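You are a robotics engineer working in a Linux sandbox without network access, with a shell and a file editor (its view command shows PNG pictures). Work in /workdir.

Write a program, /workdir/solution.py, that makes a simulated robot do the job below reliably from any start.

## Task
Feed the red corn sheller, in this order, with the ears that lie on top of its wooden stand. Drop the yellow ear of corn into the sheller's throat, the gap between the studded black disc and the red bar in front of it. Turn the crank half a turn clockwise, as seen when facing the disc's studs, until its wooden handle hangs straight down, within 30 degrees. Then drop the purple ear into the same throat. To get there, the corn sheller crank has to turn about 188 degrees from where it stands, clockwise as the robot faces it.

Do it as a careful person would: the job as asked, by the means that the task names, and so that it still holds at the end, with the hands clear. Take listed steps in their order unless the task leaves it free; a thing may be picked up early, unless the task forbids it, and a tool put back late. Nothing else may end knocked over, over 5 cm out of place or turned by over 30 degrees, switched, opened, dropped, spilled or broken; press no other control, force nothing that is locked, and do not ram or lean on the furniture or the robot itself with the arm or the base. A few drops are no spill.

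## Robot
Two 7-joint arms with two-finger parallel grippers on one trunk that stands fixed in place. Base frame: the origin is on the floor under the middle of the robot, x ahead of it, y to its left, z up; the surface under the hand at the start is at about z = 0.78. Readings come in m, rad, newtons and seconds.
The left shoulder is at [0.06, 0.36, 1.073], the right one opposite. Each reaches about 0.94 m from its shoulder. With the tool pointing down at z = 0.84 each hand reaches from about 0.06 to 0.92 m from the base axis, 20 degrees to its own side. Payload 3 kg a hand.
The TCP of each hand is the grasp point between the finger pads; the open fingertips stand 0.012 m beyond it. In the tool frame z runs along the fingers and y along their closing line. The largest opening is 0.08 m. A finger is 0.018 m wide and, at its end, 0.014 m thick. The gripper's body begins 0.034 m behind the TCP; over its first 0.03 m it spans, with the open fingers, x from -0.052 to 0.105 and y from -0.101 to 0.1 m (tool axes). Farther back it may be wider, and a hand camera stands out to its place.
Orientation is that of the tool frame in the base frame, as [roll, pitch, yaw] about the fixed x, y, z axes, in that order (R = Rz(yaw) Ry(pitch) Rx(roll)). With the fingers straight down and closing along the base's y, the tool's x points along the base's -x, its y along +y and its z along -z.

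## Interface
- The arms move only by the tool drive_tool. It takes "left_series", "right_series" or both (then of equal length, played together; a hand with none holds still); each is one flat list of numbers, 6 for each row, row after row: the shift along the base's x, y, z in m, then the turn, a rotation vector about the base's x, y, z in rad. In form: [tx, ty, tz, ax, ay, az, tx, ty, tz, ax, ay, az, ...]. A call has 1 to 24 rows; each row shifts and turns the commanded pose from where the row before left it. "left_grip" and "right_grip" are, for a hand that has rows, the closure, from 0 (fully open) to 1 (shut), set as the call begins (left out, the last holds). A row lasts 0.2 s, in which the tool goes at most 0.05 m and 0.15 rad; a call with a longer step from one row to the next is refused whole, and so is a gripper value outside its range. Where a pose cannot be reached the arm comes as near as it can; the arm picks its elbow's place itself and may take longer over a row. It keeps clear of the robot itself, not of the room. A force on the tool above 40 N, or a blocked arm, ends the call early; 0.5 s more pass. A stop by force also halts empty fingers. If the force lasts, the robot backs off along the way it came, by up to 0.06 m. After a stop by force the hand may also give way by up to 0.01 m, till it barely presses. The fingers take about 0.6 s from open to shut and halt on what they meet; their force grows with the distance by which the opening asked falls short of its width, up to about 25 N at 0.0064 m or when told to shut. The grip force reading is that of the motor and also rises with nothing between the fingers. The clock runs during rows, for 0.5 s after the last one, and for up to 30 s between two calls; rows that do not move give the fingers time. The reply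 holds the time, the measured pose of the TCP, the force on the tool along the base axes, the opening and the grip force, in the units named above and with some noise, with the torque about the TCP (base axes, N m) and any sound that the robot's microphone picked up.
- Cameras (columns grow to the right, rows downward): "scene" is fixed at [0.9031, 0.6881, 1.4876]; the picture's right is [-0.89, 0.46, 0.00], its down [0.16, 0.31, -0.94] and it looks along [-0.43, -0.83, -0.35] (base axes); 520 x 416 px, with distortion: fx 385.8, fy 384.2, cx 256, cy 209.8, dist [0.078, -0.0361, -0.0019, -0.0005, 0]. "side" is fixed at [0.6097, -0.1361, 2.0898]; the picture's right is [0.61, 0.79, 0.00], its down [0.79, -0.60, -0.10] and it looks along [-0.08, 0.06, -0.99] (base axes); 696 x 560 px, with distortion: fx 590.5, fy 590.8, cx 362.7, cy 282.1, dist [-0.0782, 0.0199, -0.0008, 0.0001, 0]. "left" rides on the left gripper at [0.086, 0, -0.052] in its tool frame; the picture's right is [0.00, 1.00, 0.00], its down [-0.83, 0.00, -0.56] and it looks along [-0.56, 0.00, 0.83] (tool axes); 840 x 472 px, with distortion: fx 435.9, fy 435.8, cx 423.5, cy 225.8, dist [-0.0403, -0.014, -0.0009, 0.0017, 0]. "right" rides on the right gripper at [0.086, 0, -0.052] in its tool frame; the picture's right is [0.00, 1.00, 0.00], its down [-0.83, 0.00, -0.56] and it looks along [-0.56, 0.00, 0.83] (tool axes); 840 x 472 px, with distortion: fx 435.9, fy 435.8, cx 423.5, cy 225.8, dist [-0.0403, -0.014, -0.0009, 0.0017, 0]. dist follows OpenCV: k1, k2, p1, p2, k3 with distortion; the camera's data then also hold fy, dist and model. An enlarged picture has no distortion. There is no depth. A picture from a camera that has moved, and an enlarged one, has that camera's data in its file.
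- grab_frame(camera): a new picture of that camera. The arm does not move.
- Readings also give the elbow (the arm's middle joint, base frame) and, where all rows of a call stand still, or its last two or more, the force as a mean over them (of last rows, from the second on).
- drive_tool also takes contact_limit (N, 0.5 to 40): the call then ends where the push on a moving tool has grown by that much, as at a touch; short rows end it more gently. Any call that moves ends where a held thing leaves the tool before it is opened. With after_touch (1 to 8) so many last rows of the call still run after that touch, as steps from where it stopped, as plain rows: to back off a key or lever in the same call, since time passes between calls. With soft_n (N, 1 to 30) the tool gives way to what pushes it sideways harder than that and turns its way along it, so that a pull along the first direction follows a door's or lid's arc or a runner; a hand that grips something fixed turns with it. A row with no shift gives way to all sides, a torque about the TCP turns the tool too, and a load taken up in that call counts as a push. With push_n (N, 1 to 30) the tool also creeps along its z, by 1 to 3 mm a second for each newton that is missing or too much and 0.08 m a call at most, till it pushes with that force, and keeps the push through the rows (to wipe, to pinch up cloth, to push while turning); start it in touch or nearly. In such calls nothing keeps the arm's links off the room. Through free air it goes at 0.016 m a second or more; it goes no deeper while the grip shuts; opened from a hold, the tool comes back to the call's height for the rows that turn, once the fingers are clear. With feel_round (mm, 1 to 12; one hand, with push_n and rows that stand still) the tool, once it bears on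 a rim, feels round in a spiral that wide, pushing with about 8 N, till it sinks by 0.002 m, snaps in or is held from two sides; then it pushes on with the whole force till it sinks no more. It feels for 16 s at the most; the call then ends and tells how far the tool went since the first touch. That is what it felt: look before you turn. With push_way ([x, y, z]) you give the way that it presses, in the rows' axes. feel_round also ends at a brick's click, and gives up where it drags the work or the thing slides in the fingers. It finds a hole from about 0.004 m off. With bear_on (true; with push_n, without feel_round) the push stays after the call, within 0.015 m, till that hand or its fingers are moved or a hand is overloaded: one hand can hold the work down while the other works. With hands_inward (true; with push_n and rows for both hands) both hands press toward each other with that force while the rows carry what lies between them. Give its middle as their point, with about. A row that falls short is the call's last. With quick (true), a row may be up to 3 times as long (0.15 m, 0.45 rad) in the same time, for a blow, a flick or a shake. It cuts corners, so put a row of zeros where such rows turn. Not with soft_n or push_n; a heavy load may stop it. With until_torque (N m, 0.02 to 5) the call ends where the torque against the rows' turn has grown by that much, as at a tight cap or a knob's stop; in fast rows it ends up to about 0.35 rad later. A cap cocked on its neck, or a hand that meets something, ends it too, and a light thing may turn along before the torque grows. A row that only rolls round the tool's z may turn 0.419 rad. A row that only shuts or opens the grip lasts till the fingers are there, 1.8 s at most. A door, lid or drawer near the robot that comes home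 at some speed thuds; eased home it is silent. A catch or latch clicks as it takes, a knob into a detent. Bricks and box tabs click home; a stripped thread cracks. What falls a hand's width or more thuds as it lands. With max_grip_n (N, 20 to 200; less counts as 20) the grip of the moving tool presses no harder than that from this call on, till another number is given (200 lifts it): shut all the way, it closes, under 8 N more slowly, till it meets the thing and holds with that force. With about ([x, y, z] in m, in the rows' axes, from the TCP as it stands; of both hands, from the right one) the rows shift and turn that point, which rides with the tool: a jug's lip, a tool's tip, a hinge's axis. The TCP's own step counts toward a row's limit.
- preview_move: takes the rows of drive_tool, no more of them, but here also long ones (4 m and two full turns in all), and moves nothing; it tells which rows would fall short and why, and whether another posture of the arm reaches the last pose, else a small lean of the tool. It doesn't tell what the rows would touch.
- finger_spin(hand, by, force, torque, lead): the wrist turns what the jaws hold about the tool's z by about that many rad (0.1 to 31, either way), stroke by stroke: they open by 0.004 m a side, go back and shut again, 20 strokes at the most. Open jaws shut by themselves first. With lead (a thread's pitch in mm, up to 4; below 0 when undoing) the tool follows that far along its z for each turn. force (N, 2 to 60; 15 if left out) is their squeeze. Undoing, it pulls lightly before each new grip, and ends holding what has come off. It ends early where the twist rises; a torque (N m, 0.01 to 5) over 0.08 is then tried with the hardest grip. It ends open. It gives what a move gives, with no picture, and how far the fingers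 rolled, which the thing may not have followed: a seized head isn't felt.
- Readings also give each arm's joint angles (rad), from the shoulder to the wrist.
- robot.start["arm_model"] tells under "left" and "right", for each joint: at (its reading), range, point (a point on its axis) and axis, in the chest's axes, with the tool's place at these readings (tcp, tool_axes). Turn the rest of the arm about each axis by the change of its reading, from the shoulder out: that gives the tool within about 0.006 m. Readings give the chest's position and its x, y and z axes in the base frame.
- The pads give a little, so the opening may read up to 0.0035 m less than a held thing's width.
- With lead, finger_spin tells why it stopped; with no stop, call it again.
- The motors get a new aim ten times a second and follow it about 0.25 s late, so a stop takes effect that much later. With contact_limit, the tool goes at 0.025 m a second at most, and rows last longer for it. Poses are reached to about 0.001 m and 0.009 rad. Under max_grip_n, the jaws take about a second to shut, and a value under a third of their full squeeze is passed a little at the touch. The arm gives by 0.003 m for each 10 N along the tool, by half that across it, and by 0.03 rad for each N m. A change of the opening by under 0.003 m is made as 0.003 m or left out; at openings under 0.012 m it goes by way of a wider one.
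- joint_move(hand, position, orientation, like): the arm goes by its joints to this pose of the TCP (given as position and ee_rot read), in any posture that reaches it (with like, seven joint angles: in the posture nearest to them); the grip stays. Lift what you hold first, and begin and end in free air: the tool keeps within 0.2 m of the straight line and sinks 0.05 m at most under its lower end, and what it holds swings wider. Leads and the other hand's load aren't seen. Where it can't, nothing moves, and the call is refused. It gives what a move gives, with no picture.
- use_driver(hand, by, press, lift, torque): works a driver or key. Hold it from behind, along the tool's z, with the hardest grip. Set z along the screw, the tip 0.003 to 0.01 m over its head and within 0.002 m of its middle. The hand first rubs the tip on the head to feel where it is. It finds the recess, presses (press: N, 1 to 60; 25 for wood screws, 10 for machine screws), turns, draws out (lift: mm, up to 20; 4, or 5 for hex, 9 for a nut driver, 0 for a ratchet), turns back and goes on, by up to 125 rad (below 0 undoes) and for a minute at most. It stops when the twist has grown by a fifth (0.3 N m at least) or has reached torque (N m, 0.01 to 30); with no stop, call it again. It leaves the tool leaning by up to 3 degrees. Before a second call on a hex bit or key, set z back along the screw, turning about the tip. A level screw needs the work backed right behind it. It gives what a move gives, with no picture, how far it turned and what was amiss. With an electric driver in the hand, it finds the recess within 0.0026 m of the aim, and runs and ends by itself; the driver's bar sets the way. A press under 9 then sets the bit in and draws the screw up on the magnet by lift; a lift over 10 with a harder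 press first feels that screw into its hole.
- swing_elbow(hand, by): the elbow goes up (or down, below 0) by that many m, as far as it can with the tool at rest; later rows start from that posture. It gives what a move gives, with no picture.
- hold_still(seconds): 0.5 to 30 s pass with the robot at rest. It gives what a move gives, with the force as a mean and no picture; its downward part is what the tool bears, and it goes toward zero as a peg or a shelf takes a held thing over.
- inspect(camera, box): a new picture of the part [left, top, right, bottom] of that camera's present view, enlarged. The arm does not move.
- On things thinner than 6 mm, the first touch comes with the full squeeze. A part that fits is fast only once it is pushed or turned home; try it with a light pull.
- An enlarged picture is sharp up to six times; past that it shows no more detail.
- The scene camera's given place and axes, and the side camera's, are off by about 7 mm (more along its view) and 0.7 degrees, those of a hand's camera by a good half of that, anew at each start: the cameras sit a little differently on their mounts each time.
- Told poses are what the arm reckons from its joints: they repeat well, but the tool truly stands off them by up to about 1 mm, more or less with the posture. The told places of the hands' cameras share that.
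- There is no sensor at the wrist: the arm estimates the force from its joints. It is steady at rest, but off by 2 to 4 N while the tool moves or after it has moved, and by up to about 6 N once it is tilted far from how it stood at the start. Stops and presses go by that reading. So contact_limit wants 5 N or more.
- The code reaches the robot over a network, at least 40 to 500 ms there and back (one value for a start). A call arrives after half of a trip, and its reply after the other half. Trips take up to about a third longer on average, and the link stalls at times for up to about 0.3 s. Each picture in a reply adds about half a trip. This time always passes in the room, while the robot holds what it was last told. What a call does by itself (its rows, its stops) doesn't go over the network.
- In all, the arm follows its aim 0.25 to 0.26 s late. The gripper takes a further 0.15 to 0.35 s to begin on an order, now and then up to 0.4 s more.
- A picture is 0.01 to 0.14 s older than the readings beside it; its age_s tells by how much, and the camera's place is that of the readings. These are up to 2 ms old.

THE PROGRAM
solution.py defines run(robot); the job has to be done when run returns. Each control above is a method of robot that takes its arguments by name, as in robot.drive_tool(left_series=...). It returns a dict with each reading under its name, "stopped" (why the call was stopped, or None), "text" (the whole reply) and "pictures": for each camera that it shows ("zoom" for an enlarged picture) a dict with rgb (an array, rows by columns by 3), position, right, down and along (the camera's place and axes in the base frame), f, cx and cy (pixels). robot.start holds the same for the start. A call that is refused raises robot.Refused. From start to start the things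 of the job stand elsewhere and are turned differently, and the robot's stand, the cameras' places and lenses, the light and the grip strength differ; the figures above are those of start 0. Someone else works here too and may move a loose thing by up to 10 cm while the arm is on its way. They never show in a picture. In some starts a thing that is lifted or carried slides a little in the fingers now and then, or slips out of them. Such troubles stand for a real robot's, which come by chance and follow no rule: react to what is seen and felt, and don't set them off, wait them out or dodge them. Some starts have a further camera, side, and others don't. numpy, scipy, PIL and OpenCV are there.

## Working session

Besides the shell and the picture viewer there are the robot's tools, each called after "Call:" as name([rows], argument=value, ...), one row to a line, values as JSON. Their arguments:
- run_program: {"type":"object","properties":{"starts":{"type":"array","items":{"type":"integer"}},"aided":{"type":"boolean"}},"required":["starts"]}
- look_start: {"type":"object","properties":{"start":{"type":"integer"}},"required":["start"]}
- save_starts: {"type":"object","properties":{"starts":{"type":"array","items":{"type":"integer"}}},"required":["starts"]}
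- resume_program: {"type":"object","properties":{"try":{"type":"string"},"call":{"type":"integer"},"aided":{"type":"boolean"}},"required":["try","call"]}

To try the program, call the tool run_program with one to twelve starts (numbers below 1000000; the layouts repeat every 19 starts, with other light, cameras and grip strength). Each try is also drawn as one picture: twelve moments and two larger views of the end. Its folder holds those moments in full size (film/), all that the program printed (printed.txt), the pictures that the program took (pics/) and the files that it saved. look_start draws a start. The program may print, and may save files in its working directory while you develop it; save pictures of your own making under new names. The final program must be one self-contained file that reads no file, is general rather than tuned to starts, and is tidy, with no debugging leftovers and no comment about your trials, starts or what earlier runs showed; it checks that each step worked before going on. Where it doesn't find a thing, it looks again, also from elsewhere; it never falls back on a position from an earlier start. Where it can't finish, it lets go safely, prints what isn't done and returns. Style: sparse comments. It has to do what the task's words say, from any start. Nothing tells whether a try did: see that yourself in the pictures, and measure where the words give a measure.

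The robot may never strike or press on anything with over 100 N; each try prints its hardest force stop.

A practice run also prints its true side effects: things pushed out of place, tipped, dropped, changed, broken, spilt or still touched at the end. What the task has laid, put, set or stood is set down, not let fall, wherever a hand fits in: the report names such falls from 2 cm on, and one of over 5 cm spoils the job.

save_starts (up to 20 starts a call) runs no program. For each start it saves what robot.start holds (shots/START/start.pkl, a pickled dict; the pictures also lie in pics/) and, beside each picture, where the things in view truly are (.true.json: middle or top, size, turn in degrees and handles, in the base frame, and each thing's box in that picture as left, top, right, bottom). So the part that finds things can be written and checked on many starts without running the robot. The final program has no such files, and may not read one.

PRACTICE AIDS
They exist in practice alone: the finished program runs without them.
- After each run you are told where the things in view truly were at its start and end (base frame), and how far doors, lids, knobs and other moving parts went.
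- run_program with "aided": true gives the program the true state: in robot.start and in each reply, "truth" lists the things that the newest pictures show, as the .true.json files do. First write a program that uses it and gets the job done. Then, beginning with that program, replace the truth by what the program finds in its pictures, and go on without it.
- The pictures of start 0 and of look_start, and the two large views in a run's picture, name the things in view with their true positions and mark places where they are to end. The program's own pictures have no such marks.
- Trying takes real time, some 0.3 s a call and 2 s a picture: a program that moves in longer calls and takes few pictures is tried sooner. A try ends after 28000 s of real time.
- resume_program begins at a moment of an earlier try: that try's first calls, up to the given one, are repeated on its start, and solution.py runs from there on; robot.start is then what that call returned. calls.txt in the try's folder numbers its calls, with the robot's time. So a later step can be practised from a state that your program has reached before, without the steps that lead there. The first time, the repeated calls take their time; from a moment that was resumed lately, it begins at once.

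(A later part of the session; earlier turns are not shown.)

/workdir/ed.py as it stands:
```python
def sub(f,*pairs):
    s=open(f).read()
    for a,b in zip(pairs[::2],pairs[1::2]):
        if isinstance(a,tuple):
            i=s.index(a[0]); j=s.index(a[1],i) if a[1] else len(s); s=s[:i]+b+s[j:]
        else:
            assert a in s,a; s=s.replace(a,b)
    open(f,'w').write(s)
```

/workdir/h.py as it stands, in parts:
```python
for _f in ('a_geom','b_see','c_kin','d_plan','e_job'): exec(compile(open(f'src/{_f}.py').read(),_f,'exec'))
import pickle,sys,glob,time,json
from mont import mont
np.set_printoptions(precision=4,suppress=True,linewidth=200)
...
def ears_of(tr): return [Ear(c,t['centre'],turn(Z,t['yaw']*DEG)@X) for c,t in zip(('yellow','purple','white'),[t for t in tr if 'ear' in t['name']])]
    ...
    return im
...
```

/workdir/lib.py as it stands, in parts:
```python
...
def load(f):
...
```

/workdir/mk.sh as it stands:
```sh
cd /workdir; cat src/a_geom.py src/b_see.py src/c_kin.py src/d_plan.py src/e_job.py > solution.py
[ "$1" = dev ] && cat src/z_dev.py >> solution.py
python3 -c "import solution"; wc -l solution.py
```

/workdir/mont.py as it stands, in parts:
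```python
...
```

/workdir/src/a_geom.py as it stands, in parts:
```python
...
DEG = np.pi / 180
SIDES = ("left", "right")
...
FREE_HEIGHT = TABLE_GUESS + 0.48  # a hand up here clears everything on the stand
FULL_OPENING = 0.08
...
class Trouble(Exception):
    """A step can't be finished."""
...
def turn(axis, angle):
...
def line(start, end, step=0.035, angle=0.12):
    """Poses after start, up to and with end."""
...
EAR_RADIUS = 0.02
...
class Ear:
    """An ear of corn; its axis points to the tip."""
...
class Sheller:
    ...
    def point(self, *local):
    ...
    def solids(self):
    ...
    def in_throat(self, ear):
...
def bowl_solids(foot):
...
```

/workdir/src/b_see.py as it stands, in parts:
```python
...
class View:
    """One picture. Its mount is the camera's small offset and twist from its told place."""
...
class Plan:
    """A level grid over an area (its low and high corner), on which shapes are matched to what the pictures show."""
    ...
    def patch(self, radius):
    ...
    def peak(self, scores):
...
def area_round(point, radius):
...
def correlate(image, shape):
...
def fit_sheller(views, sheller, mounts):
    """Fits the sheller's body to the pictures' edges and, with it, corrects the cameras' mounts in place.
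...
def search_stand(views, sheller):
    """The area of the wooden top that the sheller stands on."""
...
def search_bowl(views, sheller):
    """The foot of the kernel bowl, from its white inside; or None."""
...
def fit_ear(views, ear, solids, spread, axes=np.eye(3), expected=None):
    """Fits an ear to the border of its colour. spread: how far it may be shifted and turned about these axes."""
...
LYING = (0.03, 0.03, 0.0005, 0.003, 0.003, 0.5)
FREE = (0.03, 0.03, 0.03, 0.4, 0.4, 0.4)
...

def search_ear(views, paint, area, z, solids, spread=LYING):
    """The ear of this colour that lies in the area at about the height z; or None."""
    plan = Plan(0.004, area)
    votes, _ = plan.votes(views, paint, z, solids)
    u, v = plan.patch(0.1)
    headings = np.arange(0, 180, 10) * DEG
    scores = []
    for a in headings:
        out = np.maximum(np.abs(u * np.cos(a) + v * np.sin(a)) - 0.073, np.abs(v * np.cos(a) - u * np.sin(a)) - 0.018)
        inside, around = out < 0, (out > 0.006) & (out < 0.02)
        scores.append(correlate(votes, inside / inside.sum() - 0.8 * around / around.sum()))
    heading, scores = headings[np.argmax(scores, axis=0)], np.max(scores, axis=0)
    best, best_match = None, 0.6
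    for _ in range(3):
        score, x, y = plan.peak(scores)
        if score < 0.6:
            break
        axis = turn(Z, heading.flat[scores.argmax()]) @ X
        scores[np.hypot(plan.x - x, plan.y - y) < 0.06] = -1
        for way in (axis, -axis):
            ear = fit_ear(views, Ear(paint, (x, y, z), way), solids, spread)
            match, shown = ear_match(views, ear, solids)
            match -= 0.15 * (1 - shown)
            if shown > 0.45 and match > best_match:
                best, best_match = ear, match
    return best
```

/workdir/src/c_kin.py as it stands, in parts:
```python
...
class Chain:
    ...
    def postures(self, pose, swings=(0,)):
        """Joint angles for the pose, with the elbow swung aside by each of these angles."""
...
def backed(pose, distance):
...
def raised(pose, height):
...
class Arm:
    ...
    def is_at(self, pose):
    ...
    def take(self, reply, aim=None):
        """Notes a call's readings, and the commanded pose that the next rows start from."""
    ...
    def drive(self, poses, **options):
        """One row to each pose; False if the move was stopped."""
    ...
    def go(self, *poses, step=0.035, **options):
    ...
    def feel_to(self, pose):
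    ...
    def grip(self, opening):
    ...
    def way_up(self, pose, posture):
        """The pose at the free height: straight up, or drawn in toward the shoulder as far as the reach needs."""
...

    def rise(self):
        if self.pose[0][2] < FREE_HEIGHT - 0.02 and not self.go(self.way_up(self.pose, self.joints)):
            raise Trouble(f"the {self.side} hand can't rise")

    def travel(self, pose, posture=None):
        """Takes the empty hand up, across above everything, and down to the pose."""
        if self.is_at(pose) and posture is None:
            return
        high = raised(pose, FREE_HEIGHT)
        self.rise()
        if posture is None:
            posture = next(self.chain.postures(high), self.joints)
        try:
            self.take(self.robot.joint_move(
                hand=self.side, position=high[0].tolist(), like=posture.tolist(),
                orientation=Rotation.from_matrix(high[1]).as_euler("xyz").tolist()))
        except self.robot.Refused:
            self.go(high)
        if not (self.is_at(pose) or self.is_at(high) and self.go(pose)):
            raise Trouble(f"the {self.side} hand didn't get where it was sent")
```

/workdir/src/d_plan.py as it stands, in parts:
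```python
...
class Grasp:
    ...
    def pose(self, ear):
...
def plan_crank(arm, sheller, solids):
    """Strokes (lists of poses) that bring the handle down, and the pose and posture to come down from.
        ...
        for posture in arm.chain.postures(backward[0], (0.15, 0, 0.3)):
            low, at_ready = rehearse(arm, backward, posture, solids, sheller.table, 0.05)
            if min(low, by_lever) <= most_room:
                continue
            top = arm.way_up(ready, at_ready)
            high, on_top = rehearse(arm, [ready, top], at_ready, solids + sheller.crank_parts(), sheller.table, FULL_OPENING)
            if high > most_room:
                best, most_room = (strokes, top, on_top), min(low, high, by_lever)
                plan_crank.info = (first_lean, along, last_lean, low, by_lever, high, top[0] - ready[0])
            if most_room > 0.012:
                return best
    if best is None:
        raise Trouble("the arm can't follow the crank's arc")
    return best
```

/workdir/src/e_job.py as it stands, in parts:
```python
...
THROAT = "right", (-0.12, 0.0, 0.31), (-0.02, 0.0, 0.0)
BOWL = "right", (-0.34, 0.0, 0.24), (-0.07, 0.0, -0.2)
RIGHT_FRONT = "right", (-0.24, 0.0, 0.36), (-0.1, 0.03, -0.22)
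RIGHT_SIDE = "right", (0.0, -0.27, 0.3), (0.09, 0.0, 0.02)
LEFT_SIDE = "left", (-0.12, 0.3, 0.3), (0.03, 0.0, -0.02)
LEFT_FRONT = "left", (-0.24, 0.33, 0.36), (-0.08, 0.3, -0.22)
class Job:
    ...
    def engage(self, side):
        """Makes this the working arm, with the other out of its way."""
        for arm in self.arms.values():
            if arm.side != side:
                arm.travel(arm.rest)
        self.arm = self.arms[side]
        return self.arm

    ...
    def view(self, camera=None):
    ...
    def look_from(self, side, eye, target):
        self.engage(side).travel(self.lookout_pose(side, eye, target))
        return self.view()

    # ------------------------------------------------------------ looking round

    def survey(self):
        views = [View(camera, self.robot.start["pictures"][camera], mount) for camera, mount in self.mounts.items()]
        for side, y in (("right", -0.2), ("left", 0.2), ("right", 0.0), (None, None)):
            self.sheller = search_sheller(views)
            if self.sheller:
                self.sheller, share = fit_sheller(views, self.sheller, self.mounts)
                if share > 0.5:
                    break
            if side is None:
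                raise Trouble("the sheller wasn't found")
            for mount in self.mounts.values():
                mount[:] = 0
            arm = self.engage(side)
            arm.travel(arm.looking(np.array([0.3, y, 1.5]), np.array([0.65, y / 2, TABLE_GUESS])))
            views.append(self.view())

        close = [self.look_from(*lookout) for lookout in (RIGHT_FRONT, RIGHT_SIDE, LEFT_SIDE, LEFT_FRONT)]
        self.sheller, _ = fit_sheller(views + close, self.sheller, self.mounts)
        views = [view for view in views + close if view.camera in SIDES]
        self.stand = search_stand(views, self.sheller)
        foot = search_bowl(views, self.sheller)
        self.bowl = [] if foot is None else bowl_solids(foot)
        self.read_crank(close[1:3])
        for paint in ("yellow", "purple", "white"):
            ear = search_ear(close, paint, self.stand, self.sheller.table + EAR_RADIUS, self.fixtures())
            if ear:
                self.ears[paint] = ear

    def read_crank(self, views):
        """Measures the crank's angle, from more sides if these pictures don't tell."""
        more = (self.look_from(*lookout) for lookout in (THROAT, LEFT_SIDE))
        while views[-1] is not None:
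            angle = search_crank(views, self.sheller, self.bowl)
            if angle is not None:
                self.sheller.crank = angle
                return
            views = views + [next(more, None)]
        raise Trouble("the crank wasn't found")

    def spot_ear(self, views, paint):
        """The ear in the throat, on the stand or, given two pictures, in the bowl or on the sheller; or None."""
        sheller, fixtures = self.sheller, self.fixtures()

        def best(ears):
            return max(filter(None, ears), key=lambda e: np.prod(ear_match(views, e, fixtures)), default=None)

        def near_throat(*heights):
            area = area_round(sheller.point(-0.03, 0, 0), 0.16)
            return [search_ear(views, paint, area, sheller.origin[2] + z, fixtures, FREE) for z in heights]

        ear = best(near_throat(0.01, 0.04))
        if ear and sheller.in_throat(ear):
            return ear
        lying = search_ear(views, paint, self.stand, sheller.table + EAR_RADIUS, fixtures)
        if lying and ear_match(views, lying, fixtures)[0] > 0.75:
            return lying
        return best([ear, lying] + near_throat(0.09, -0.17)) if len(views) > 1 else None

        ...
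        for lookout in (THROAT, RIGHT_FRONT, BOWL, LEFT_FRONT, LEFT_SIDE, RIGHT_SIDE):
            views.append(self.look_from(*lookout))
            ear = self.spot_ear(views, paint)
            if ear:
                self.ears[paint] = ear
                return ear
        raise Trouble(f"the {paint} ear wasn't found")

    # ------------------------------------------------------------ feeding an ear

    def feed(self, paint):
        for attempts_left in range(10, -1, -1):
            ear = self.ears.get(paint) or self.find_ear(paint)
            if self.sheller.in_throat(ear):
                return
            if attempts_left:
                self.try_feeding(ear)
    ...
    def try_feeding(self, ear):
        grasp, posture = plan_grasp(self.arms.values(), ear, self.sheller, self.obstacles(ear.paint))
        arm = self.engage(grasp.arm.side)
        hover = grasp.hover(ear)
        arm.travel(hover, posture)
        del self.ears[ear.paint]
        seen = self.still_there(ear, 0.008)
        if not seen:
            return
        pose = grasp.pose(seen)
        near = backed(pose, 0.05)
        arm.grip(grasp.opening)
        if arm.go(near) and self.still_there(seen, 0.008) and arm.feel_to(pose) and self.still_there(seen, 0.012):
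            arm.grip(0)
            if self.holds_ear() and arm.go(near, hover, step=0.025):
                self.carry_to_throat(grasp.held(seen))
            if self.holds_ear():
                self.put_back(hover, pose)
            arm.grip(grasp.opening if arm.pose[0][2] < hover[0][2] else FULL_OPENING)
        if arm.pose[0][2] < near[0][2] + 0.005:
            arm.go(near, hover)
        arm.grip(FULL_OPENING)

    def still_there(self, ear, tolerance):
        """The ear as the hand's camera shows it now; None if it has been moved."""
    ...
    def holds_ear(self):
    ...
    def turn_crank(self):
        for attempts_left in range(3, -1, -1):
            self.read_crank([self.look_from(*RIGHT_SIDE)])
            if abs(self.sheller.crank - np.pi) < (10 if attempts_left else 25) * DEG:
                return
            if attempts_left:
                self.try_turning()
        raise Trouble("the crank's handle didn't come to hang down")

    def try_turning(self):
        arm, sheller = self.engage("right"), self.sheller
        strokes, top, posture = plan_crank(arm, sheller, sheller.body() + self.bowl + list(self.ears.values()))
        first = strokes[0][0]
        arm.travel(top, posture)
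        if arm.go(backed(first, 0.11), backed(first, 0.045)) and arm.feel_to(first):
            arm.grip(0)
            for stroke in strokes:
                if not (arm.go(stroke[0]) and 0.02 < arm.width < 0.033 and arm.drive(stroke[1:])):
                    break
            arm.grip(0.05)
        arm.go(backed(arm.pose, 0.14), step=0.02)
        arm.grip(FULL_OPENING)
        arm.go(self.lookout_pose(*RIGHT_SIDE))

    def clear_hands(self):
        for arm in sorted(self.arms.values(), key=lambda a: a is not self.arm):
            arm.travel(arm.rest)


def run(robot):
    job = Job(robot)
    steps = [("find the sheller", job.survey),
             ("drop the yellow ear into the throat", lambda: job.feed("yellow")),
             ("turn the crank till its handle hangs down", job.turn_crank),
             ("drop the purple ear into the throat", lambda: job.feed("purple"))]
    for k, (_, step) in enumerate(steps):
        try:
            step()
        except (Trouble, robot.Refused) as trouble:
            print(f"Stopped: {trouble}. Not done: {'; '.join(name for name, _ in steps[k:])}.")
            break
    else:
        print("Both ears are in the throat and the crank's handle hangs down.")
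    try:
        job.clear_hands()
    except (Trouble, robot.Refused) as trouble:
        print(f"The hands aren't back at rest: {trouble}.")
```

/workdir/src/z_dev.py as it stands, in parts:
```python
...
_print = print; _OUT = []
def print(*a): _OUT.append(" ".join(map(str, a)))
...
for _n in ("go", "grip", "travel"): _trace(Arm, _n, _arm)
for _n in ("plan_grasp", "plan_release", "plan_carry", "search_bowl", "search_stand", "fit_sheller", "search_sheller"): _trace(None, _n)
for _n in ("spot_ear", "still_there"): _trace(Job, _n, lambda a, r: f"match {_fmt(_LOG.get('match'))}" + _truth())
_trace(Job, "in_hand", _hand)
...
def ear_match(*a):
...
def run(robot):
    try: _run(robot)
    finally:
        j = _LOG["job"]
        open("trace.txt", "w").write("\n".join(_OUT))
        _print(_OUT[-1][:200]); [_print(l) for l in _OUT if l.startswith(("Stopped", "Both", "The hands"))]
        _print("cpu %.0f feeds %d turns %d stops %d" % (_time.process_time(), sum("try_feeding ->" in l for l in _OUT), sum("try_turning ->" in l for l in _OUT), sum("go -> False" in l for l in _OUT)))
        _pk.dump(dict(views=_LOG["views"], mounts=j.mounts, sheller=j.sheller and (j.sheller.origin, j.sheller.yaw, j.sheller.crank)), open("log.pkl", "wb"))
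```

View /workdir/runs/010_start4/film.png

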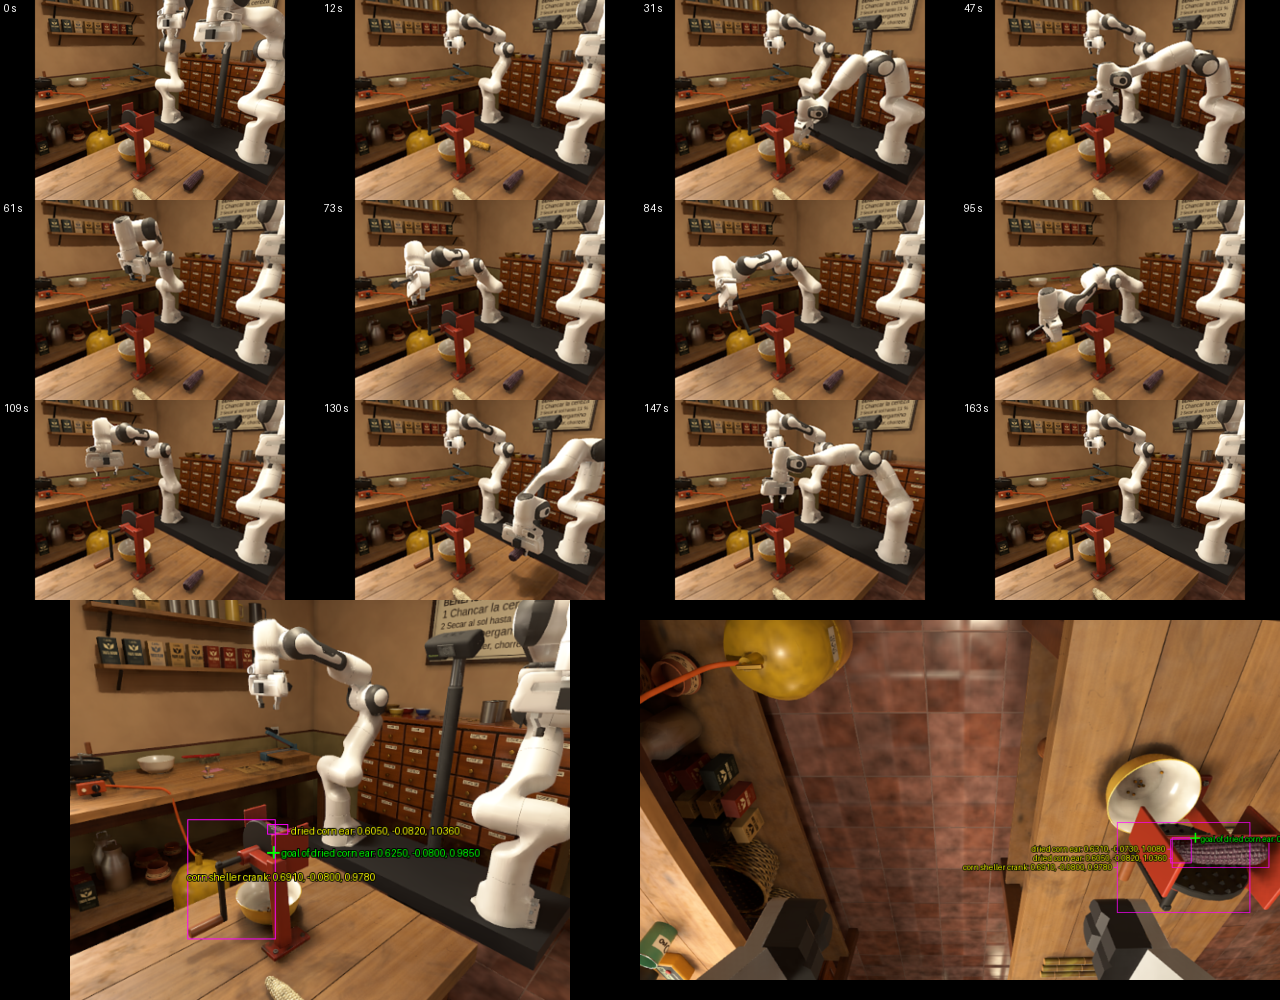

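```bash
cd /workdir && cat > e.py <<'E'
from ed import sub
sub('src/c_kin.py',
('    def rise(self):',None),
'''    def travel(self, pose, posture=None):
        """Takes the empty hand up, across above everything, and down to the pose; False if it doesn't get there."""
        if self.is_at(pose) and posture is None:
            return True
        if self.pose[0][2] < FREE_HEIGHT - 0.03:
            self.go(self.way_up(self.pose, self.joints))
        if self.pose[0][2] < FREE_HEIGHT - 0.04:
            raise Trouble(f"the {self.side} hand can't rise")
        high = raised(pose, FREE_HEIGHT)
        if posture is None:
            posture = next(self.chain.postures(high), self.joints)
        try:
            self.take(self.robot.joint_move(
                hand=self.side, position=high[0].tolist(), like=posture.tolist(),
                orientation=Rotation.from_matrix(high[1]).as_euler("xyz").tolist()))
        except self.robot.Refused:
            self.go(high)
        return self.is_at(pose) or self.is_at(high) and self.go(pose)

    def park(self):
        if not self.travel(self.rest):
            raise Trouble(f"the {self.side} hand can't get out of the way")
''')
sub('src/e_job.py',
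'arm.travel(arm.rest)','arm.park()',
('        close = [self.look_from','    def read_crank'),
'''        close = self.look_round()
        self.sheller, _ = fit_sheller(views + close, self.sheller, self.mounts)
        self.stand = search_stand([view for view in views + close if view.camera in SIDES], self.sheller)
        self.read_crank(close[1:3])
        self.note_loose_things(close)

    def look_round(self):
        return [self.look_from(*lookout) for lookout in (RIGHT_FRONT, RIGHT_SIDE, LEFT_SIDE, LEFT_FRONT)]

    def note_loose_things(self, views):
        """Finds the bowl and the ears on the stand, level or propped up on something."""
        foot = search_bowl(views, self.sheller)
        if foot is not None:
            self.bowl = bowl_solids(foot)
        self.ears = {paint: ear for paint, ear in self.ears.items() if self.sheller.in_throat(ear)}
        z, fixtures = self.sheller.table + EAR_RADIUS, self.fixtures()
        for paint in ("yellow", "purple", "white"):
            level = search_ear(views, paint, self.stand, [z], fixtures, LYING)
            propped = search_ear(views, paint, self.stand, [z + 0.015], fixtures, FREE)
            ear, _ = propped if propped[1] > level[1] + 0.08 else level
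            if ear:
                self.ears.setdefault(paint, ear)

''',
('    def spot_ear','    # ------------------------------------------------------------ feeding'),
'''    def ear_at_sheller(self, views, paint, heights):
        area = area_round(self.sheller.point(-0.03, 0, 0), 0.16)
        return search_ear(views, paint, area, self.sheller.origin[2] + np.array(heights), self.fixtures(), FREE)[0]

    def find_ear(self, paint):
        """Looks for the ear in the throat, then all round: on the stand, on the sheller and in the bowl."""
        for _ in range(2):
            views = [self.look_from(*THROAT)]
            ear = self.ear_at_sheller(views, paint, (0.01, 0.04))
            if not (ear and self.sheller.in_throat(ear)):
                views += [self.look_from(*BOWL)] + self.look_round()
                self.note_loose_things(views)
                ear = self.ears.get(paint) or self.ear_at_sheller(views, paint, (0.01, 0.04, 0.09, -0.17))
            if ear:
                self.ears[paint] = ear
                return ear
        raise Trouble(f"the {paint} ear wasn't found")

''',
'''        arm.travel(hover, posture)
        del self.ears[ear.paint]
        seen = self.still_there(ear, 0.008)
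''','''        del self.ears[ear.paint]
        seen = arm.travel(hover, posture) and self.still_there(ear, 0.008)
''',
'''        arm.travel(top, posture)
        if arm.go(backed(first, 0.11), backed''','''        if not arm.travel(top, posture):
            return
        if arm.go(backed(first, 0.11), backed''',
'''if not (arm.go(stroke[0]) and 0.02 < arm.width < 0.033 and arm.drive(stroke[1:])):''',
'''if not (0.02 < arm.width < 0.033 and arm.drive(line(arm.aim, stroke[0])) and arm.drive(stroke[1:])):''',
('    def clear_hands','def run('),
'''    # ------------------------------------------------------------ ending

    def feed_after(self, first, second):
        """Makes sure that the first ear has stayed in the throat, and feeds the second."""
        del self.ears[first]
        self.feed(first)
        self.feed(second)

    def clear_hands(self):
        arm = self.arm
        if self.holds_ear():
            position, rotation = arm.pose
            arm.feel_to((np.append(position[:2], self.sheller.table + EAR_RADIUS), rotation))
            arm.grip(arm.width + 0.01)
        for arm in sorted(self.arms.values(), key=lambda a: a is not self.arm):
            arm.park()
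            arm.grip(FULL_OPENING)


''',
'''lambda: job.feed("purple"))]''','''lambda: job.feed_after("yellow", "purple")),
             ("make sure that the handle still hangs down", job.turn_crank)]''')
sub('src/b_see.py',
('def search_ear(',None),
'''def ear_guesses(views, paint, area, z, solids):
    """Level ears, either way round, where a patch of their colour and size shows at the height z."""
    plan = Plan(0.004, area)
    votes, _ = plan.votes(views, paint, z, solids)
    u, v = plan.patch(0.1)
    headings = np.arange(0, 180, 10) * DEG
    scores = []
    for a in headings:
        out = np.maximum(np.abs(u * np.cos(a) + v * np.sin(a)) - 0.073, np.abs(v * np.cos(a) - u * np.sin(a)) - 0.018)
        inside, around = out < 0, (out > 0.006) & (out < 0.02)
        scores.append(correlate(votes, inside / inside.sum() - 0.8 * around / around.sum()))
    heading, scores = headings[np.argmax(scores, axis=0)], np.max(scores, axis=0)
    for _ in range(3):
        score, x, y = plan.peak(scores)
        if score < 0.6:
            break
        axis = turn(Z, heading.flat[scores.argmax()]) @ X
        scores[np.hypot(plan.x - x, plan.y - y) < 0.06] = -1
        yield from (Ear(paint, (x, y, z), way) for way in (axis, -axis))


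def search_ear(views, paint, area, heights, solids, spread):
    """The ear of this colour in the area at about one of the heights, and how well it matches; or None and 0."""
    found = [(None, 0)]
    for z in heights:
        for guess in ear_guesses(views, paint, area, z, solids):
            ear = fit_ear(views, guess, solids, spread)
            match, shown = ear_match(views, ear, solids)
            match -= 0.15 * (1 - shown)
            if shown > 0.45 and match > 0.6:
                found.append((ear, match))
    return max(found, key=lambda pair: pair[1])
''')
sub('src/z_dev.py','"spot_ear", "still_there"','"ear_at_sheller", "still_there"','"search_bowl",','"search_bowl", "search_ear",',
'''        _print(_OUT[-1][:200]); [''','''        [''')
sub('src/d_plan.py',('                plan_crank.info','            if most_room > 0.012'),'')
E
python3 e.py; sh mk.sh dev
```

```text
1273 solution.py
```

Call:
run_program(starts=[7,8,11,12,13,14,19,20,21,22,23,24], aided=true)

```text
start 7: the program ran to its end; ended at 168 s after 82 calls; force stops 0; side effects: none; picture: runs/011_start7/film.png
truly, at the start (base frame, m): dried corn ear middle [0.402, -0.117, 0.799], turned 3.0 degrees; corn sheller's throat top [0.575, -0.18, 0.985], turned 0.0 degrees; corn sheller crank middle [0.641, -0.177, 1.022], turned to 172.0 degrees (shut 0.0, open 360.0); dried corn ear middle [0.461, 0.036, 0.799], turned -33.0 degrees
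truly, at the end (base frame, m): dried corn ear middle [0.581, -0.18, 1.008], turned 89.0 degrees; corn sheller's throat top [0.575, -0.18, 0.985], turned 0.0 degrees; corn sheller crank middle [0.641, -0.181, 0.978], turned to 357.4 degrees (shut 0.0, open 360.0); dried corn ear middle [0.556, -0.167, 1.036], turned -93.0 degrees
truly, parts that move: corn sheller crank turns from 0 (shut) to 360 (open) degrees: 172 at the start, 171.1 to 357.4 on the way, 357.4 at the end
Both ears are in the throat and the crank's handle hangs down.
cpu 14 feeds 2 turns 1 stops 0

start 8: the program ran to its end; ended at 163 s after 82 calls; force stops 0; side effects: none; picture: runs/011_start8/film.png
truly, at the start (base frame, m): dried corn ear middle [0.311, -0.068, 0.799], turned 165.0 degrees; corn sheller's throat top [0.575, -0.13, 0.985], turned 0.0 degrees; corn sheller crank middle [0.641, -0.127, 1.022], turned to 172.0 degrees (shut 0.0, open 360.0); dried corn ear middle [0.462, 0.129, 0.799], turned -31.0 degrees
truly, at the end (base frame, m): dried corn ear middle [0.581, -0.131, 1.008], turned 89.0 degrees; corn sheller's throat top [0.575, -0.13, 0.985], turned 0.0 degrees; corn sheller crank middle [0.641, -0.13, 0.978], turned to 359.9 degrees (shut 0.0, open 360.0); dried corn ear middle [0.555, -0.118, 1.036], turned -93.0 degrees
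truly, parts that move: corn sheller crank turns from 0 (shut) to 360 (open) degrees: 172 at the start, 171.7 to 360.7 on the way, 359.9 at the end
Both ears are in the throat and the crank's handle hangs down.
cpu 14 feeds 2 turns 1 stops 0

start 11: the program ran to its end; ended at 187 s after 96 calls; force stops 0; side effects: none; picture: runs/011_start11/film.png
truly, at the start (base frame, m): dried corn ear middle [0.459, -0.044, 0.799], turned 80.0 degrees; corn sheller's throat top [0.625, -0.13, 0.985], turned 0.0 degrees; corn sheller crank middle [0.691, -0.127, 1.022], turned to 172.0 degrees (shut 0.0, open 360.0); dried corn ear middle [0.509, 0.118, 0.799], turned 129.0 degrees
truly, at the end (base frame, m): dried corn ear middle [0.631, -0.131, 1.008], turned 89.0 degrees; corn sheller's throat top [0.625, -0.13, 0.985], turned 0.0 degrees; corn sheller crank middle [0.691, -0.131, 0.978], turned to 357.7 degrees (shut 0.0, open 360.0); dried corn ear middle [0.605, -0.129, 1.037], turned 87.0 degrees
truly, parts that move: corn sheller crank turns from 0 (shut) to 360 (open) degrees: 172 at the start, 171.9 to 357.7 on the way, 357.7 at the end
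Both ears are in the throat and the crank's handle hangs down.
cpu 20 feeds 2 turns 1 stops 0

start 12: the program ran to its end; ended at 154 s after 82 calls; force stops 0; side effects: none; picture: runs/011_start12/film.png
truly, at the start (base frame, m): dried corn ear middle [0.313, 0.009, 0.799], turned -179.0 degrees; corn sheller's throat top [0.575, -0.08, 0.985], turned 0.0 degrees; corn sheller crank middle [0.641, -0.077, 1.022], turned to 172.0 degrees (shut 0.0, open 360.0); dried corn ear middle [0.381, 0.209, 0.799], turned 115.0 degrees
truly, at the end (base frame, m): dried corn ear middle [0.58, -0.073, 1.008], turned -89.0 degrees; corn sheller's throat top [0.575, -0.08, 0.985], turned 0.0 degrees; corn sheller crank middle [0.641, -0.08, 0.978], turned to 359.5 degrees (shut 0.0, open 360.0); dried corn ear middle [0.556, -0.096, 1.035], turned 93.0 degrees
truly, parts that move: corn sheller crank turns from 0 (shut) to 360 (open) degrees: 172 at the start, 172 to 359.7 on the way, 359.5 at the end
Both ears are in the throat and the crank's handle hangs down.
cpu 14 feeds 2 turns 1 stops 0

start 13: the program ran to its end; ended at 161 s after 82 calls; force stops 0; side effects: none; picture: runs/011_start13/film.png
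truly, at the start (base frame, m): dried corn ear middle [0.354, -0.113, 0.799], turned 140.0 degrees; corn sheller's throat top [0.575, -0.18, 0.985], turned 0.0 degrees; corn sheller crank middle [0.641, -0.177, 1.022], turned to 172.0 degrees (shut 0.0, open 360.0); dried corn ear middle [0.437, 0.134, 0.799], turned -110.0 degrees
truly, at the end (base frame, m): dried corn ear middle [0.581, -0.19, 1.008], turned 89.0 degrees; corn sheller's throat top [0.575, -0.18, 0.985], turned 0.0 degrees; corn sheller crank middle [0.641, -0.181, 0.978], turned to 356.6 degrees (shut 0.0, open 360.0); dried corn ear middle [0.556, -0.165, 1.036], turned -98.0 degrees
truly, parts that move: corn sheller crank turns from 0 (shut) to 360 (open) degrees: 172 at the start, 172 to 356.6 on the way, 356.6 at the end
Both ears are in the throat and the crank's handle hangs down.
cpu 14 feeds 2 turns 1 stops 0

start 14: the program ran to its end; ended at 184 s after 82 calls; force stops 0; side effects: none; picture: runs/011_start14/film.png
truly, at the start (base frame, m): dried corn ear middle [0.312, 0.0, 0.799], turned -114.0 degrees; corn sheller's throat top [0.575, -0.08, 0.985], turned 0.0 degrees; corn sheller crank middle [0.641, -0.077, 1.022], turned to 172.0 degrees (shut 0.0, open 360.0); dried corn ear middle [0.409, 0.191, 0.799], turned -146.0 degrees
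truly, at the end (base frame, m): dried corn ear middle [0.581, -0.076, 1.008], turned -89.0 degrees; corn sheller's throat top [0.575, -0.08, 0.985], turned 0.0 degrees; corn sheller crank middle [0.641, -0.081, 0.978], turned to 357.4 degrees (shut 0.0, open 360.0); dried corn ear middle [0.555, -0.08, 1.037], turned -87.0 degrees
truly, parts that move: corn sheller crank turns from 0 (shut) to 360 (open) degrees: 172 at the start, 172 to 357.4 on the way, 357.4 at the end
Both ears are in the throat and the crank's handle hangs down.
cpu 14 feeds 2 turns 1 stops 0

start 19: the program ran to its end; ended at 149 s after 82 calls; force stops 0; side effects: none; picture: runs/011_start19/film.png
truly, at the start (base frame, m): dried corn ear middle [0.331, -0.137, 0.799], turned 54.0 degrees; corn sheller's throat top [0.575, -0.18, 0.985], turned 0.0 degrees; corn sheller crank middle [0.641, -0.177, 1.022], turned to 172.0 degrees (shut 0.0, open 360.0); dried corn ear middle [0.468, 0.068, 0.799], turned -54.0 degrees
truly, at the end (base frame, m): dried corn ear middle [0.581, -0.18, 1.008], turned 89.0 degrees; corn sheller's throat top [0.575, -0.18, 0.985], turned 0.0 degrees; corn sheller crank middle [0.641, -0.18, 0.978], turned to 360.1 degrees (shut 0.0, open 360.0); dried corn ear middle [0.555, -0.18, 1.037], turned -93.0 degrees
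truly, parts that move: corn sheller crank turns from 0 (shut) to 360 (open) degrees: 172 at the start, 171.9 to 360.6 on the way, 360.1 at the end
Both ears are in the throat and the crank's handle hangs down.
cpu 15 feeds 2 turns 1 stops 0

start 20: the program ran to its end; ended at 166 s after 82 calls; force stops 0; side effects: none; picture: runs/011_start20/film.png
truly, at the start (base frame, m): dried corn ear middle [0.369, 0.005, 0.799], turned -1.0 degrees; corn sheller's throat top [0.575, -0.08, 0.985], turned 0.0 degrees; corn sheller crank middle [0.641, -0.077, 1.022], turned to 172.0 degrees (shut 0.0, open 360.0); dried corn ear middle [0.455, 0.24, 0.799], turned 82.0 degrees
truly, at the end (base frame, m): dried corn ear middle [0.581, -0.077, 1.008], turned -89.0 degrees; corn sheller's throat top [0.575, -0.08, 0.985], turned 0.0 degrees; corn sheller crank middle [0.641, -0.081, 0.978], turned to 357.6 degrees (shut 0.0, open 360.0); dried corn ear middle [0.556, -0.089, 1.036], turned 93.0 degrees
truly, parts that move: corn sheller crank turns from 0 (shut) to 360 (open) degrees: 172 at the start, 172 to 357.6 on the way, 357.6 at the end
Both ears are in the throat and the crank's handle hangs down.
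cpu 14 feeds 2 turns 1 stops 0

start 21: the program ran to its end; ended at 150 s after 82 calls; force stops 0; side effects: none; picture: runs/011_start21/film.png
truly, at the start (base frame, m): dried corn ear middle [0.333, -0.041, 0.799], turned -90.0 degrees; corn sheller's throat top [0.575, -0.13, 0.985], turned 0.0 degrees; corn sheller crank middle [0.641, -0.127, 1.022], turned to 172.0 degrees (shut 0.0, open 360.0); dried corn ear middle [0.436, 0.253, 0.799], turned 145.0 degrees
truly, at the end (base frame, m): dried corn ear middle [0.581, -0.13, 1.008], turned -89.0 degrees; corn sheller's throat top [0.575, -0.13, 0.985], turned 0.0 degrees; corn sheller crank middle [0.641, -0.131, 0.978], turned to 358.5 degrees (shut 0.0, open 360.0); dried corn ear middle [0.555, -0.135, 1.036], turned 93.0 degrees
truly, parts that move: corn sheller crank turns from 0 (shut) to 360 (open) degrees: 172 at the start, 172 to 359.3 on the way, 358.5 at the end
Both ears are in the throat and the crank's handle hangs down.
cpu 13 feeds 2 turns 1 stops 0

start 22: the program ran to its end; ended at 151 s after 82 calls; force stops 0; side effects: none; picture: runs/011_start22/film.png
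truly, at the start (base frame, m): dried corn ear middle [0.338, -0.092, 0.799], turned -95.0 degrees; corn sheller's throat top [0.575, -0.13, 0.985], turned 0.0 degrees; corn sheller crank middle [0.641, -0.127, 1.022], turned to 172.0 degrees (shut 0.0, open 360.0); dried corn ear middle [0.429, 0.11, 0.799], turned 174.0 degrees
truly, at the end (base frame, m): dried corn ear middle [0.581, -0.131, 1.008], turned -89.0 degrees; corn sheller's throat top [0.575, -0.13, 0.985], turned 0.0 degrees; corn sheller crank middle [0.641, -0.13, 0.978], turned to 360.1 degrees (shut 0.0, open 360.0); dried corn ear middle [0.555, -0.139, 1.036], turned 93.0 degrees
truly, parts that move: corn sheller crank turns from 0 (shut) to 360 (open) degrees: 172 at the start, 172 to 360.1 on the way, 360.1 at the end
Both ears are in the throat and the crank's handle hangs down.
cpu 14 feeds 2 turns 1 stops 0

start 23: the program ran to its end; ended at 165 s after 82 calls; force stops 0; side effects: none; picture: runs/011_start23/film.png
truly, at the start (base frame, m): dried corn ear middle [0.462, -0.057, 0.799], turned -74.0 degrees; corn sheller's throat top [0.625, -0.08, 0.985], turned 0.0 degrees; corn sheller crank middle [0.691, -0.077, 1.022], turned to 172.0 degrees (shut 0.0, open 360.0); dried corn ear middle [0.534, 0.271, 0.799], turned -176.0 degrees
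truly, at the end (base frame, m): dried corn ear middle [0.631, -0.072, 1.008], turned -89.0 degrees; corn sheller's throat top [0.625, -0.08, 0.985], turned 0.0 degrees; corn sheller crank middle [0.691, -0.081, 0.978], turned to 357.4 degrees (shut 0.0, open 360.0); dried corn ear middle [0.605, -0.081, 1.036], turned -87.0 degrees
truly, parts that move: corn sheller crank turns from 0 (shut) to 360 (open) degrees: 172 at the start, 172 to 357.4 on the way, 357.4 at the end
Both ears are in the throat and the crank's handle hangs down.
cpu 14 feeds 2 turns 1 stops 0

start 24: the program ran to its end; ended at 161 s after 82 calls; force stops 0; side effects: none; picture: runs/011_start24/film.png
truly, at the start (base frame, m): dried corn ear middle [0.335, -0.063, 0.799], turned -151.0 degrees; corn sheller's throat top [0.575, -0.13, 0.985], turned 0.0 degrees; corn sheller crank middle [0.641, -0.127, 1.022], turned to 172.0 degrees (shut 0.0, open 360.0); dried corn ear middle [0.397, 0.187, 0.799], turned -79.0 degrees
truly, at the end (base frame, m): dried corn ear middle [0.581, -0.13, 1.008], turned -89.0 degrees; corn sheller's throat top [0.575, -0.13, 0.985], turned 0.0 degrees; corn sheller crank middle [0.641, -0.131, 0.978], turned to 358.7 degrees (shut 0.0, open 360.0); dried corn ear middle [0.555, -0.13, 1.037], turned -87.0 degrees
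truly, parts that move: corn sheller crank turns from 0 (shut) to 360 (open) degrees: 172 at the start, 171.8 to 359.5 on the way, 358.7 at the end
Both ears are in the throat and the crank's handle hangs down.
cpu 13 feeds 2 turns 1 stops 0
```

```bash
cd /workdir && sed -n '/^try_feeding/,$p' runs/011_start11/trace.txt | sed 's/,x\[[^]]*\]//; s/right //' | grep  'view\|search\|ear_at\|find_ear'| cut -c1-230; grep -h 'search_ear' runs/011*/trace.txt | grep -c None; python3 - <<'E'
import re,glob,numpy as np
for f in sorted(glob.glob('runs/011*/trace.txt')):
    L=[l for l in open(f) if 'search_ear' in l]
    print(f[5:17],[float(l.strip().rsplit(',',1)[1][:-1]) for l in L])
E
```

```text
  [view 8 right]
    search_ear -> [Ear(yellow,[-0.013 -0.019 -0.025],[-0.135  0.841  0.524]),0.838] 
  ear_at_sheller -> Ear(yellow,[-0.013 -0.019 -0.025],[-0.135  0.841  0.524]) match [0.459,0.881]  TRUE [-0.02   0.004  0.007]y89.0t4 crank-8.1 [-0.141  0.25  -0.202]y129.0t1
  [view 9 right]
  [view 10 right]
  [view 11 right]
  [view 12 left]
  [view 13 left]
  search_bowl -> [ 0.635 -0.138  0.781] 
  search_ear -> [None,0] 
  search_ear -> [None,0] 
  search_ear -> [Ear(purple,[-0.14   0.248 -0.2  ],[-0.629  0.777 -0.001]),0.898] 
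  search_ear -> [Ear(purple,[-0.141  0.249 -0.201],[-0.614  0.788 -0.046]),0.908] 
  search_ear -> [Ear(white,[ 0.166  0.279 -0.2  ],[-0.003 -1.    -0.   ]),0.860] 
  search_ear -> [Ear(white,[ 0.164  0.276 -0.197],[ 0.017 -0.999 -0.046]),0.859] 
    search_ear -> [Ear(yellow,[-0.02   0.005  0.016],[ 0.074  0.986 -0.149]),0.745] 
  ear_at_sheller -> Ear(yellow,[-0.02   0.005  0.016],[ 0.074  0.986 -0.149]) match [0.688,1.000]  TRUE [-0.02   0.004  0.007]y89.0t4 crank-8.1 [-0.141  0.25  -0.202]y129.0t1
find_ear -> Ear(yellow,[-0.02   0.005  0.016],[ 0.074  0.986 -0.149]) 
  [view 14 right]
  [view 15 right]
  [view 16 right]
    search_ear -> [Ear(yellow,[-0.017 -0.002 -0.004],[ 0.087  0.952 -0.293]),0.831] 
  ear_at_sheller -> Ear(yellow,[-0.017 -0.002 -0.004],[ 0.087  0.952 -0.293]) match [0.748,0.934]  TRUE [-0.019  0.001  0.007]y89.0t3 crank177.7 [-0.141  0.25  -0.202]y129.0t1
find_ear -> Ear(yellow,[-0.017 -0.002 -0.004],[ 0.087  0.952 -0.293]) 
    [view 17 left]
    [view 18 left]
    [view 19 left]
    [view 20 left]
  [view 21 right]
    search_ear -> [Ear(purple,[-0.038 -0.006  0.015],[ 0.182  0.8   -0.572]),0.872] 
  ear_at_sheller -> Ear(purple,[-0.038 -0.006  0.015],[ 0.182  0.8   -0.572]) match [0.000,0.043]  TRUE [-0.019  0.001  0.007]y89.0t3 crank177.7 [-0.045  0.003  0.036]y87.0t5
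find_ear -> Ear(purple,[-0.038 -0.006  0.015],[ 0.182  0.8   -0.572]) 
  [view 22 right]
2
011_start11/ [0.93, 0.929, 0.883, 0.902, 0.837, 0.847, 0.838, 0.0, 0.0, 0.898, 0.908, 0.86, 0.859, 0.745, 0.831, 0.872]
011_start12/ [0.927, 0.925, 0.896, 0.909, 0.741, 0.742, 0.793, 0.838, 0.924]
011_start13/ [0.931, 0.932, 0.898, 0.902, 0.766, 0.764, 0.821, 0.825, 0.85]
011_start14/ [0.931, 0.935, 0.926, 0.926, 0.838, 0.839, 0.812, 0.81, 0.866]
011_start19/ [0.919, 0.923, 0.904, 0.917, 0.798, 0.804, 0.817, 0.843, 0.875]
011_start20/ [0.925, 0.927, 0.9, 0.919, 0.887, 0.901, 0.836, 0.832, 0.929]
011_start21/ [0.926, 0.924, 0.877, 0.884, 0.694, 0.697, 0.816, 0.829, 0.916]
011_start22/ [0.947, 0.951, 0.901, 0.904, 0.822, 0.824, 0.838, 0.847, 0.904]
011_start23/ [0.936, 0.941, 0.875, 0.872, 0.75, 0.757, 0.883, 0.855, 0.889]
011_start24/ [0.92, 0.913, 0.912, 0.913, 0.806, 0.806, 0.84, 0.806, 0.879]
011_start7/t [0.924, 0.927, 0.9, 0.903, 0.848, 0.852, 0.871, 0.836, 0.907]
011_start8/t [0.93, 0.927, 0.908, 0.917, 0.826, 0.828, 0.844, 0.84, 0.881]
```

```bash
cd /workdir && cat > t19.py <<'E'
from h import *
for f in sorted(glob.glob(f'runs/{sys.argv[1]}/log.pkl')):
    L=pickle.load(open(f,'rb')); V=L['views']; sh=Sheller(*L['sheller'])
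    for i in range(len(V)-1):
        if V[i]['tag']=='find_ear' and V[i+1]['tag']=='turn_crank' and V[i]['cam']=='right':
            vs=[View(d['cam'],d,L['mounts'][d['cam']]) for d in V[i:i+2]]
            paint='purple' if i>len(V)-3 else 'yellow'; sh.crank=np.pi if paint=='purple' else -8*DEG
            fx=sh.solids()+bowl_solids(sh.origin+[-0.015,-0.005,-0.22])
            e,m=search_ear(vs,paint,area_round(sh.point(-0.03,0,0),0.16),sh.origin[2]+np.array((0.01,0.04)),fx,FREE)
            T=ears_of(V[i]['truth'])[paint=='purple']
            print(f[5:16],paint,e and (e.centre-T.centre,e.axis),round(m,2))
E
python3 t19.py '011*'
```

```text
011_start11 purple (array([-0.0005, -0.0027, -0.0015]), array([ 0.0387,  0.9915, -0.1242])) 0.81
011_start12 yellow (array([-0.0002, -0.0049, -0.0001]), array([ 0.0663, -0.9866, -0.149 ])) 0.82
011_start12 purple (array([0.    , 0.0013, 0.0021]), array([-0.063 ,  0.998 , -0.0081])) 0.87
011_start13 yellow (array([-0.0024, -0.001 , -0.0019]), array([ 0.0027,  0.9968, -0.0804])) 0.8
011_start13 purple (array([-0.0007,  0.0057,  0.0008]), array([-0.1463, -0.9673,  0.2074])) 0.81
011_start14 yellow (array([ 0.0011, -0.0048, -0.0051]), array([ 0.072 , -0.9766, -0.2026])) 0.81
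011_start14 purple (array([-0.0009, -0.0001,  0.0006]), array([ 0.0471, -0.9986, -0.0257])) 0.87
011_start19 yellow (array([-0.0019,  0.0002,  0.0019]), array([ 0.0546,  0.992 , -0.1136])) 0.8
011_start19 purple (array([-0.0006, -0.0003,  0.0003]), array([-0.0461, -0.9976,  0.0517])) 0.86
011_start20 yellow (array([ 0.0004, -0.0032, -0.0079]), array([-0.1324,  0.9286,  0.3466])) 0.78
011_start20 purple (array([-0.0007, -0.0028, -0.0031]), array([-0.0628,  0.9963,  0.0579])) 0.9
011_start21 yellow (array([ 0.0009, -0.0033, -0.0055]), array([ 0.0689, -0.9886, -0.1336])) 0.82
011_start21 purple (array([-0.0002, -0.003 , -0.004 ]), array([-0.0684,  0.9951,  0.072 ])) 0.9
011_start22 yellow (array([-0.0005, -0.004 , -0.004 ]), array([ 0.0571, -0.9802, -0.1898])) 0.83
011_start22 purple (array([ 0.0005, -0.0035, -0.0033]), array([-0.079 ,  0.9947,  0.0652])) 0.88
011_start23 yellow (array([-0.0007, -0.0061, -0.0016]), array([ 0.0537, -0.9834, -0.1734])) 0.86
011_start23 purple (array([-0.0004, -0.0017, -0.0001]), array([ 0.0566, -0.9954, -0.0767])) 0.89
011_start24 yellow (array([-0.0006, -0.0029, -0.0053]), array([ 0.0564, -0.9842, -0.1681])) 0.83
011_start24 purple (array([-0.0013,  0.0002, -0.0031]), array([ 0.0529, -0.9958, -0.0748])) 0.88
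011_start7/ yellow (array([-0.0014,  0.0014, -0.0014]), array([ 0.0391,  0.9922, -0.1188])) 0.81
011_start7/ purple (array([-0.0014, -0.0018, -0.0012]), array([-0.0502, -0.9986,  0.0193])) 0.87
011_start8/ yellow (array([-0.0014,  0.0003, -0.0011]), array([ 0.0051,  0.9994, -0.0356])) 0.8
011_start8/ purple (array([-0.0001,  0.0014, -0.0008]), array([-0.0487, -0.9965,  0.0684])) 0.85
```

```bash
cd /workdir && cat > e.py <<'E'
from ed import sub
sub('src/e_job.py',
'''            views = [self.look_from(*THROAT)]
''','''            views = self.look_round(THROAT, RIGHT_SIDE)
''',
'views += [self.look_from(*BOWL)] + self.look_round()','views += self.look_round(RIGHT_FRONT, BOWL, LEFT_SIDE, LEFT_FRONT)',
'close = self.look_round()','close = self.look_round(RIGHT_FRONT, RIGHT_SIDE, LEFT_SIDE, LEFT_FRONT)',
('    def look_round','    def note_loose'),'',
'''        return self.view()

''','''        return self.view()

    def look_round(self, *lookouts):
        return [self.look_from(*lookout) for lookout in lookouts]

''',
'self.read_crank([self.look_from(*RIGHT_SIDE)])','self.read_crank(self.look_round(RIGHT_SIDE))')
E
python3 e.py; sh mk.sh dev
```

```text
1273 solution.py
```

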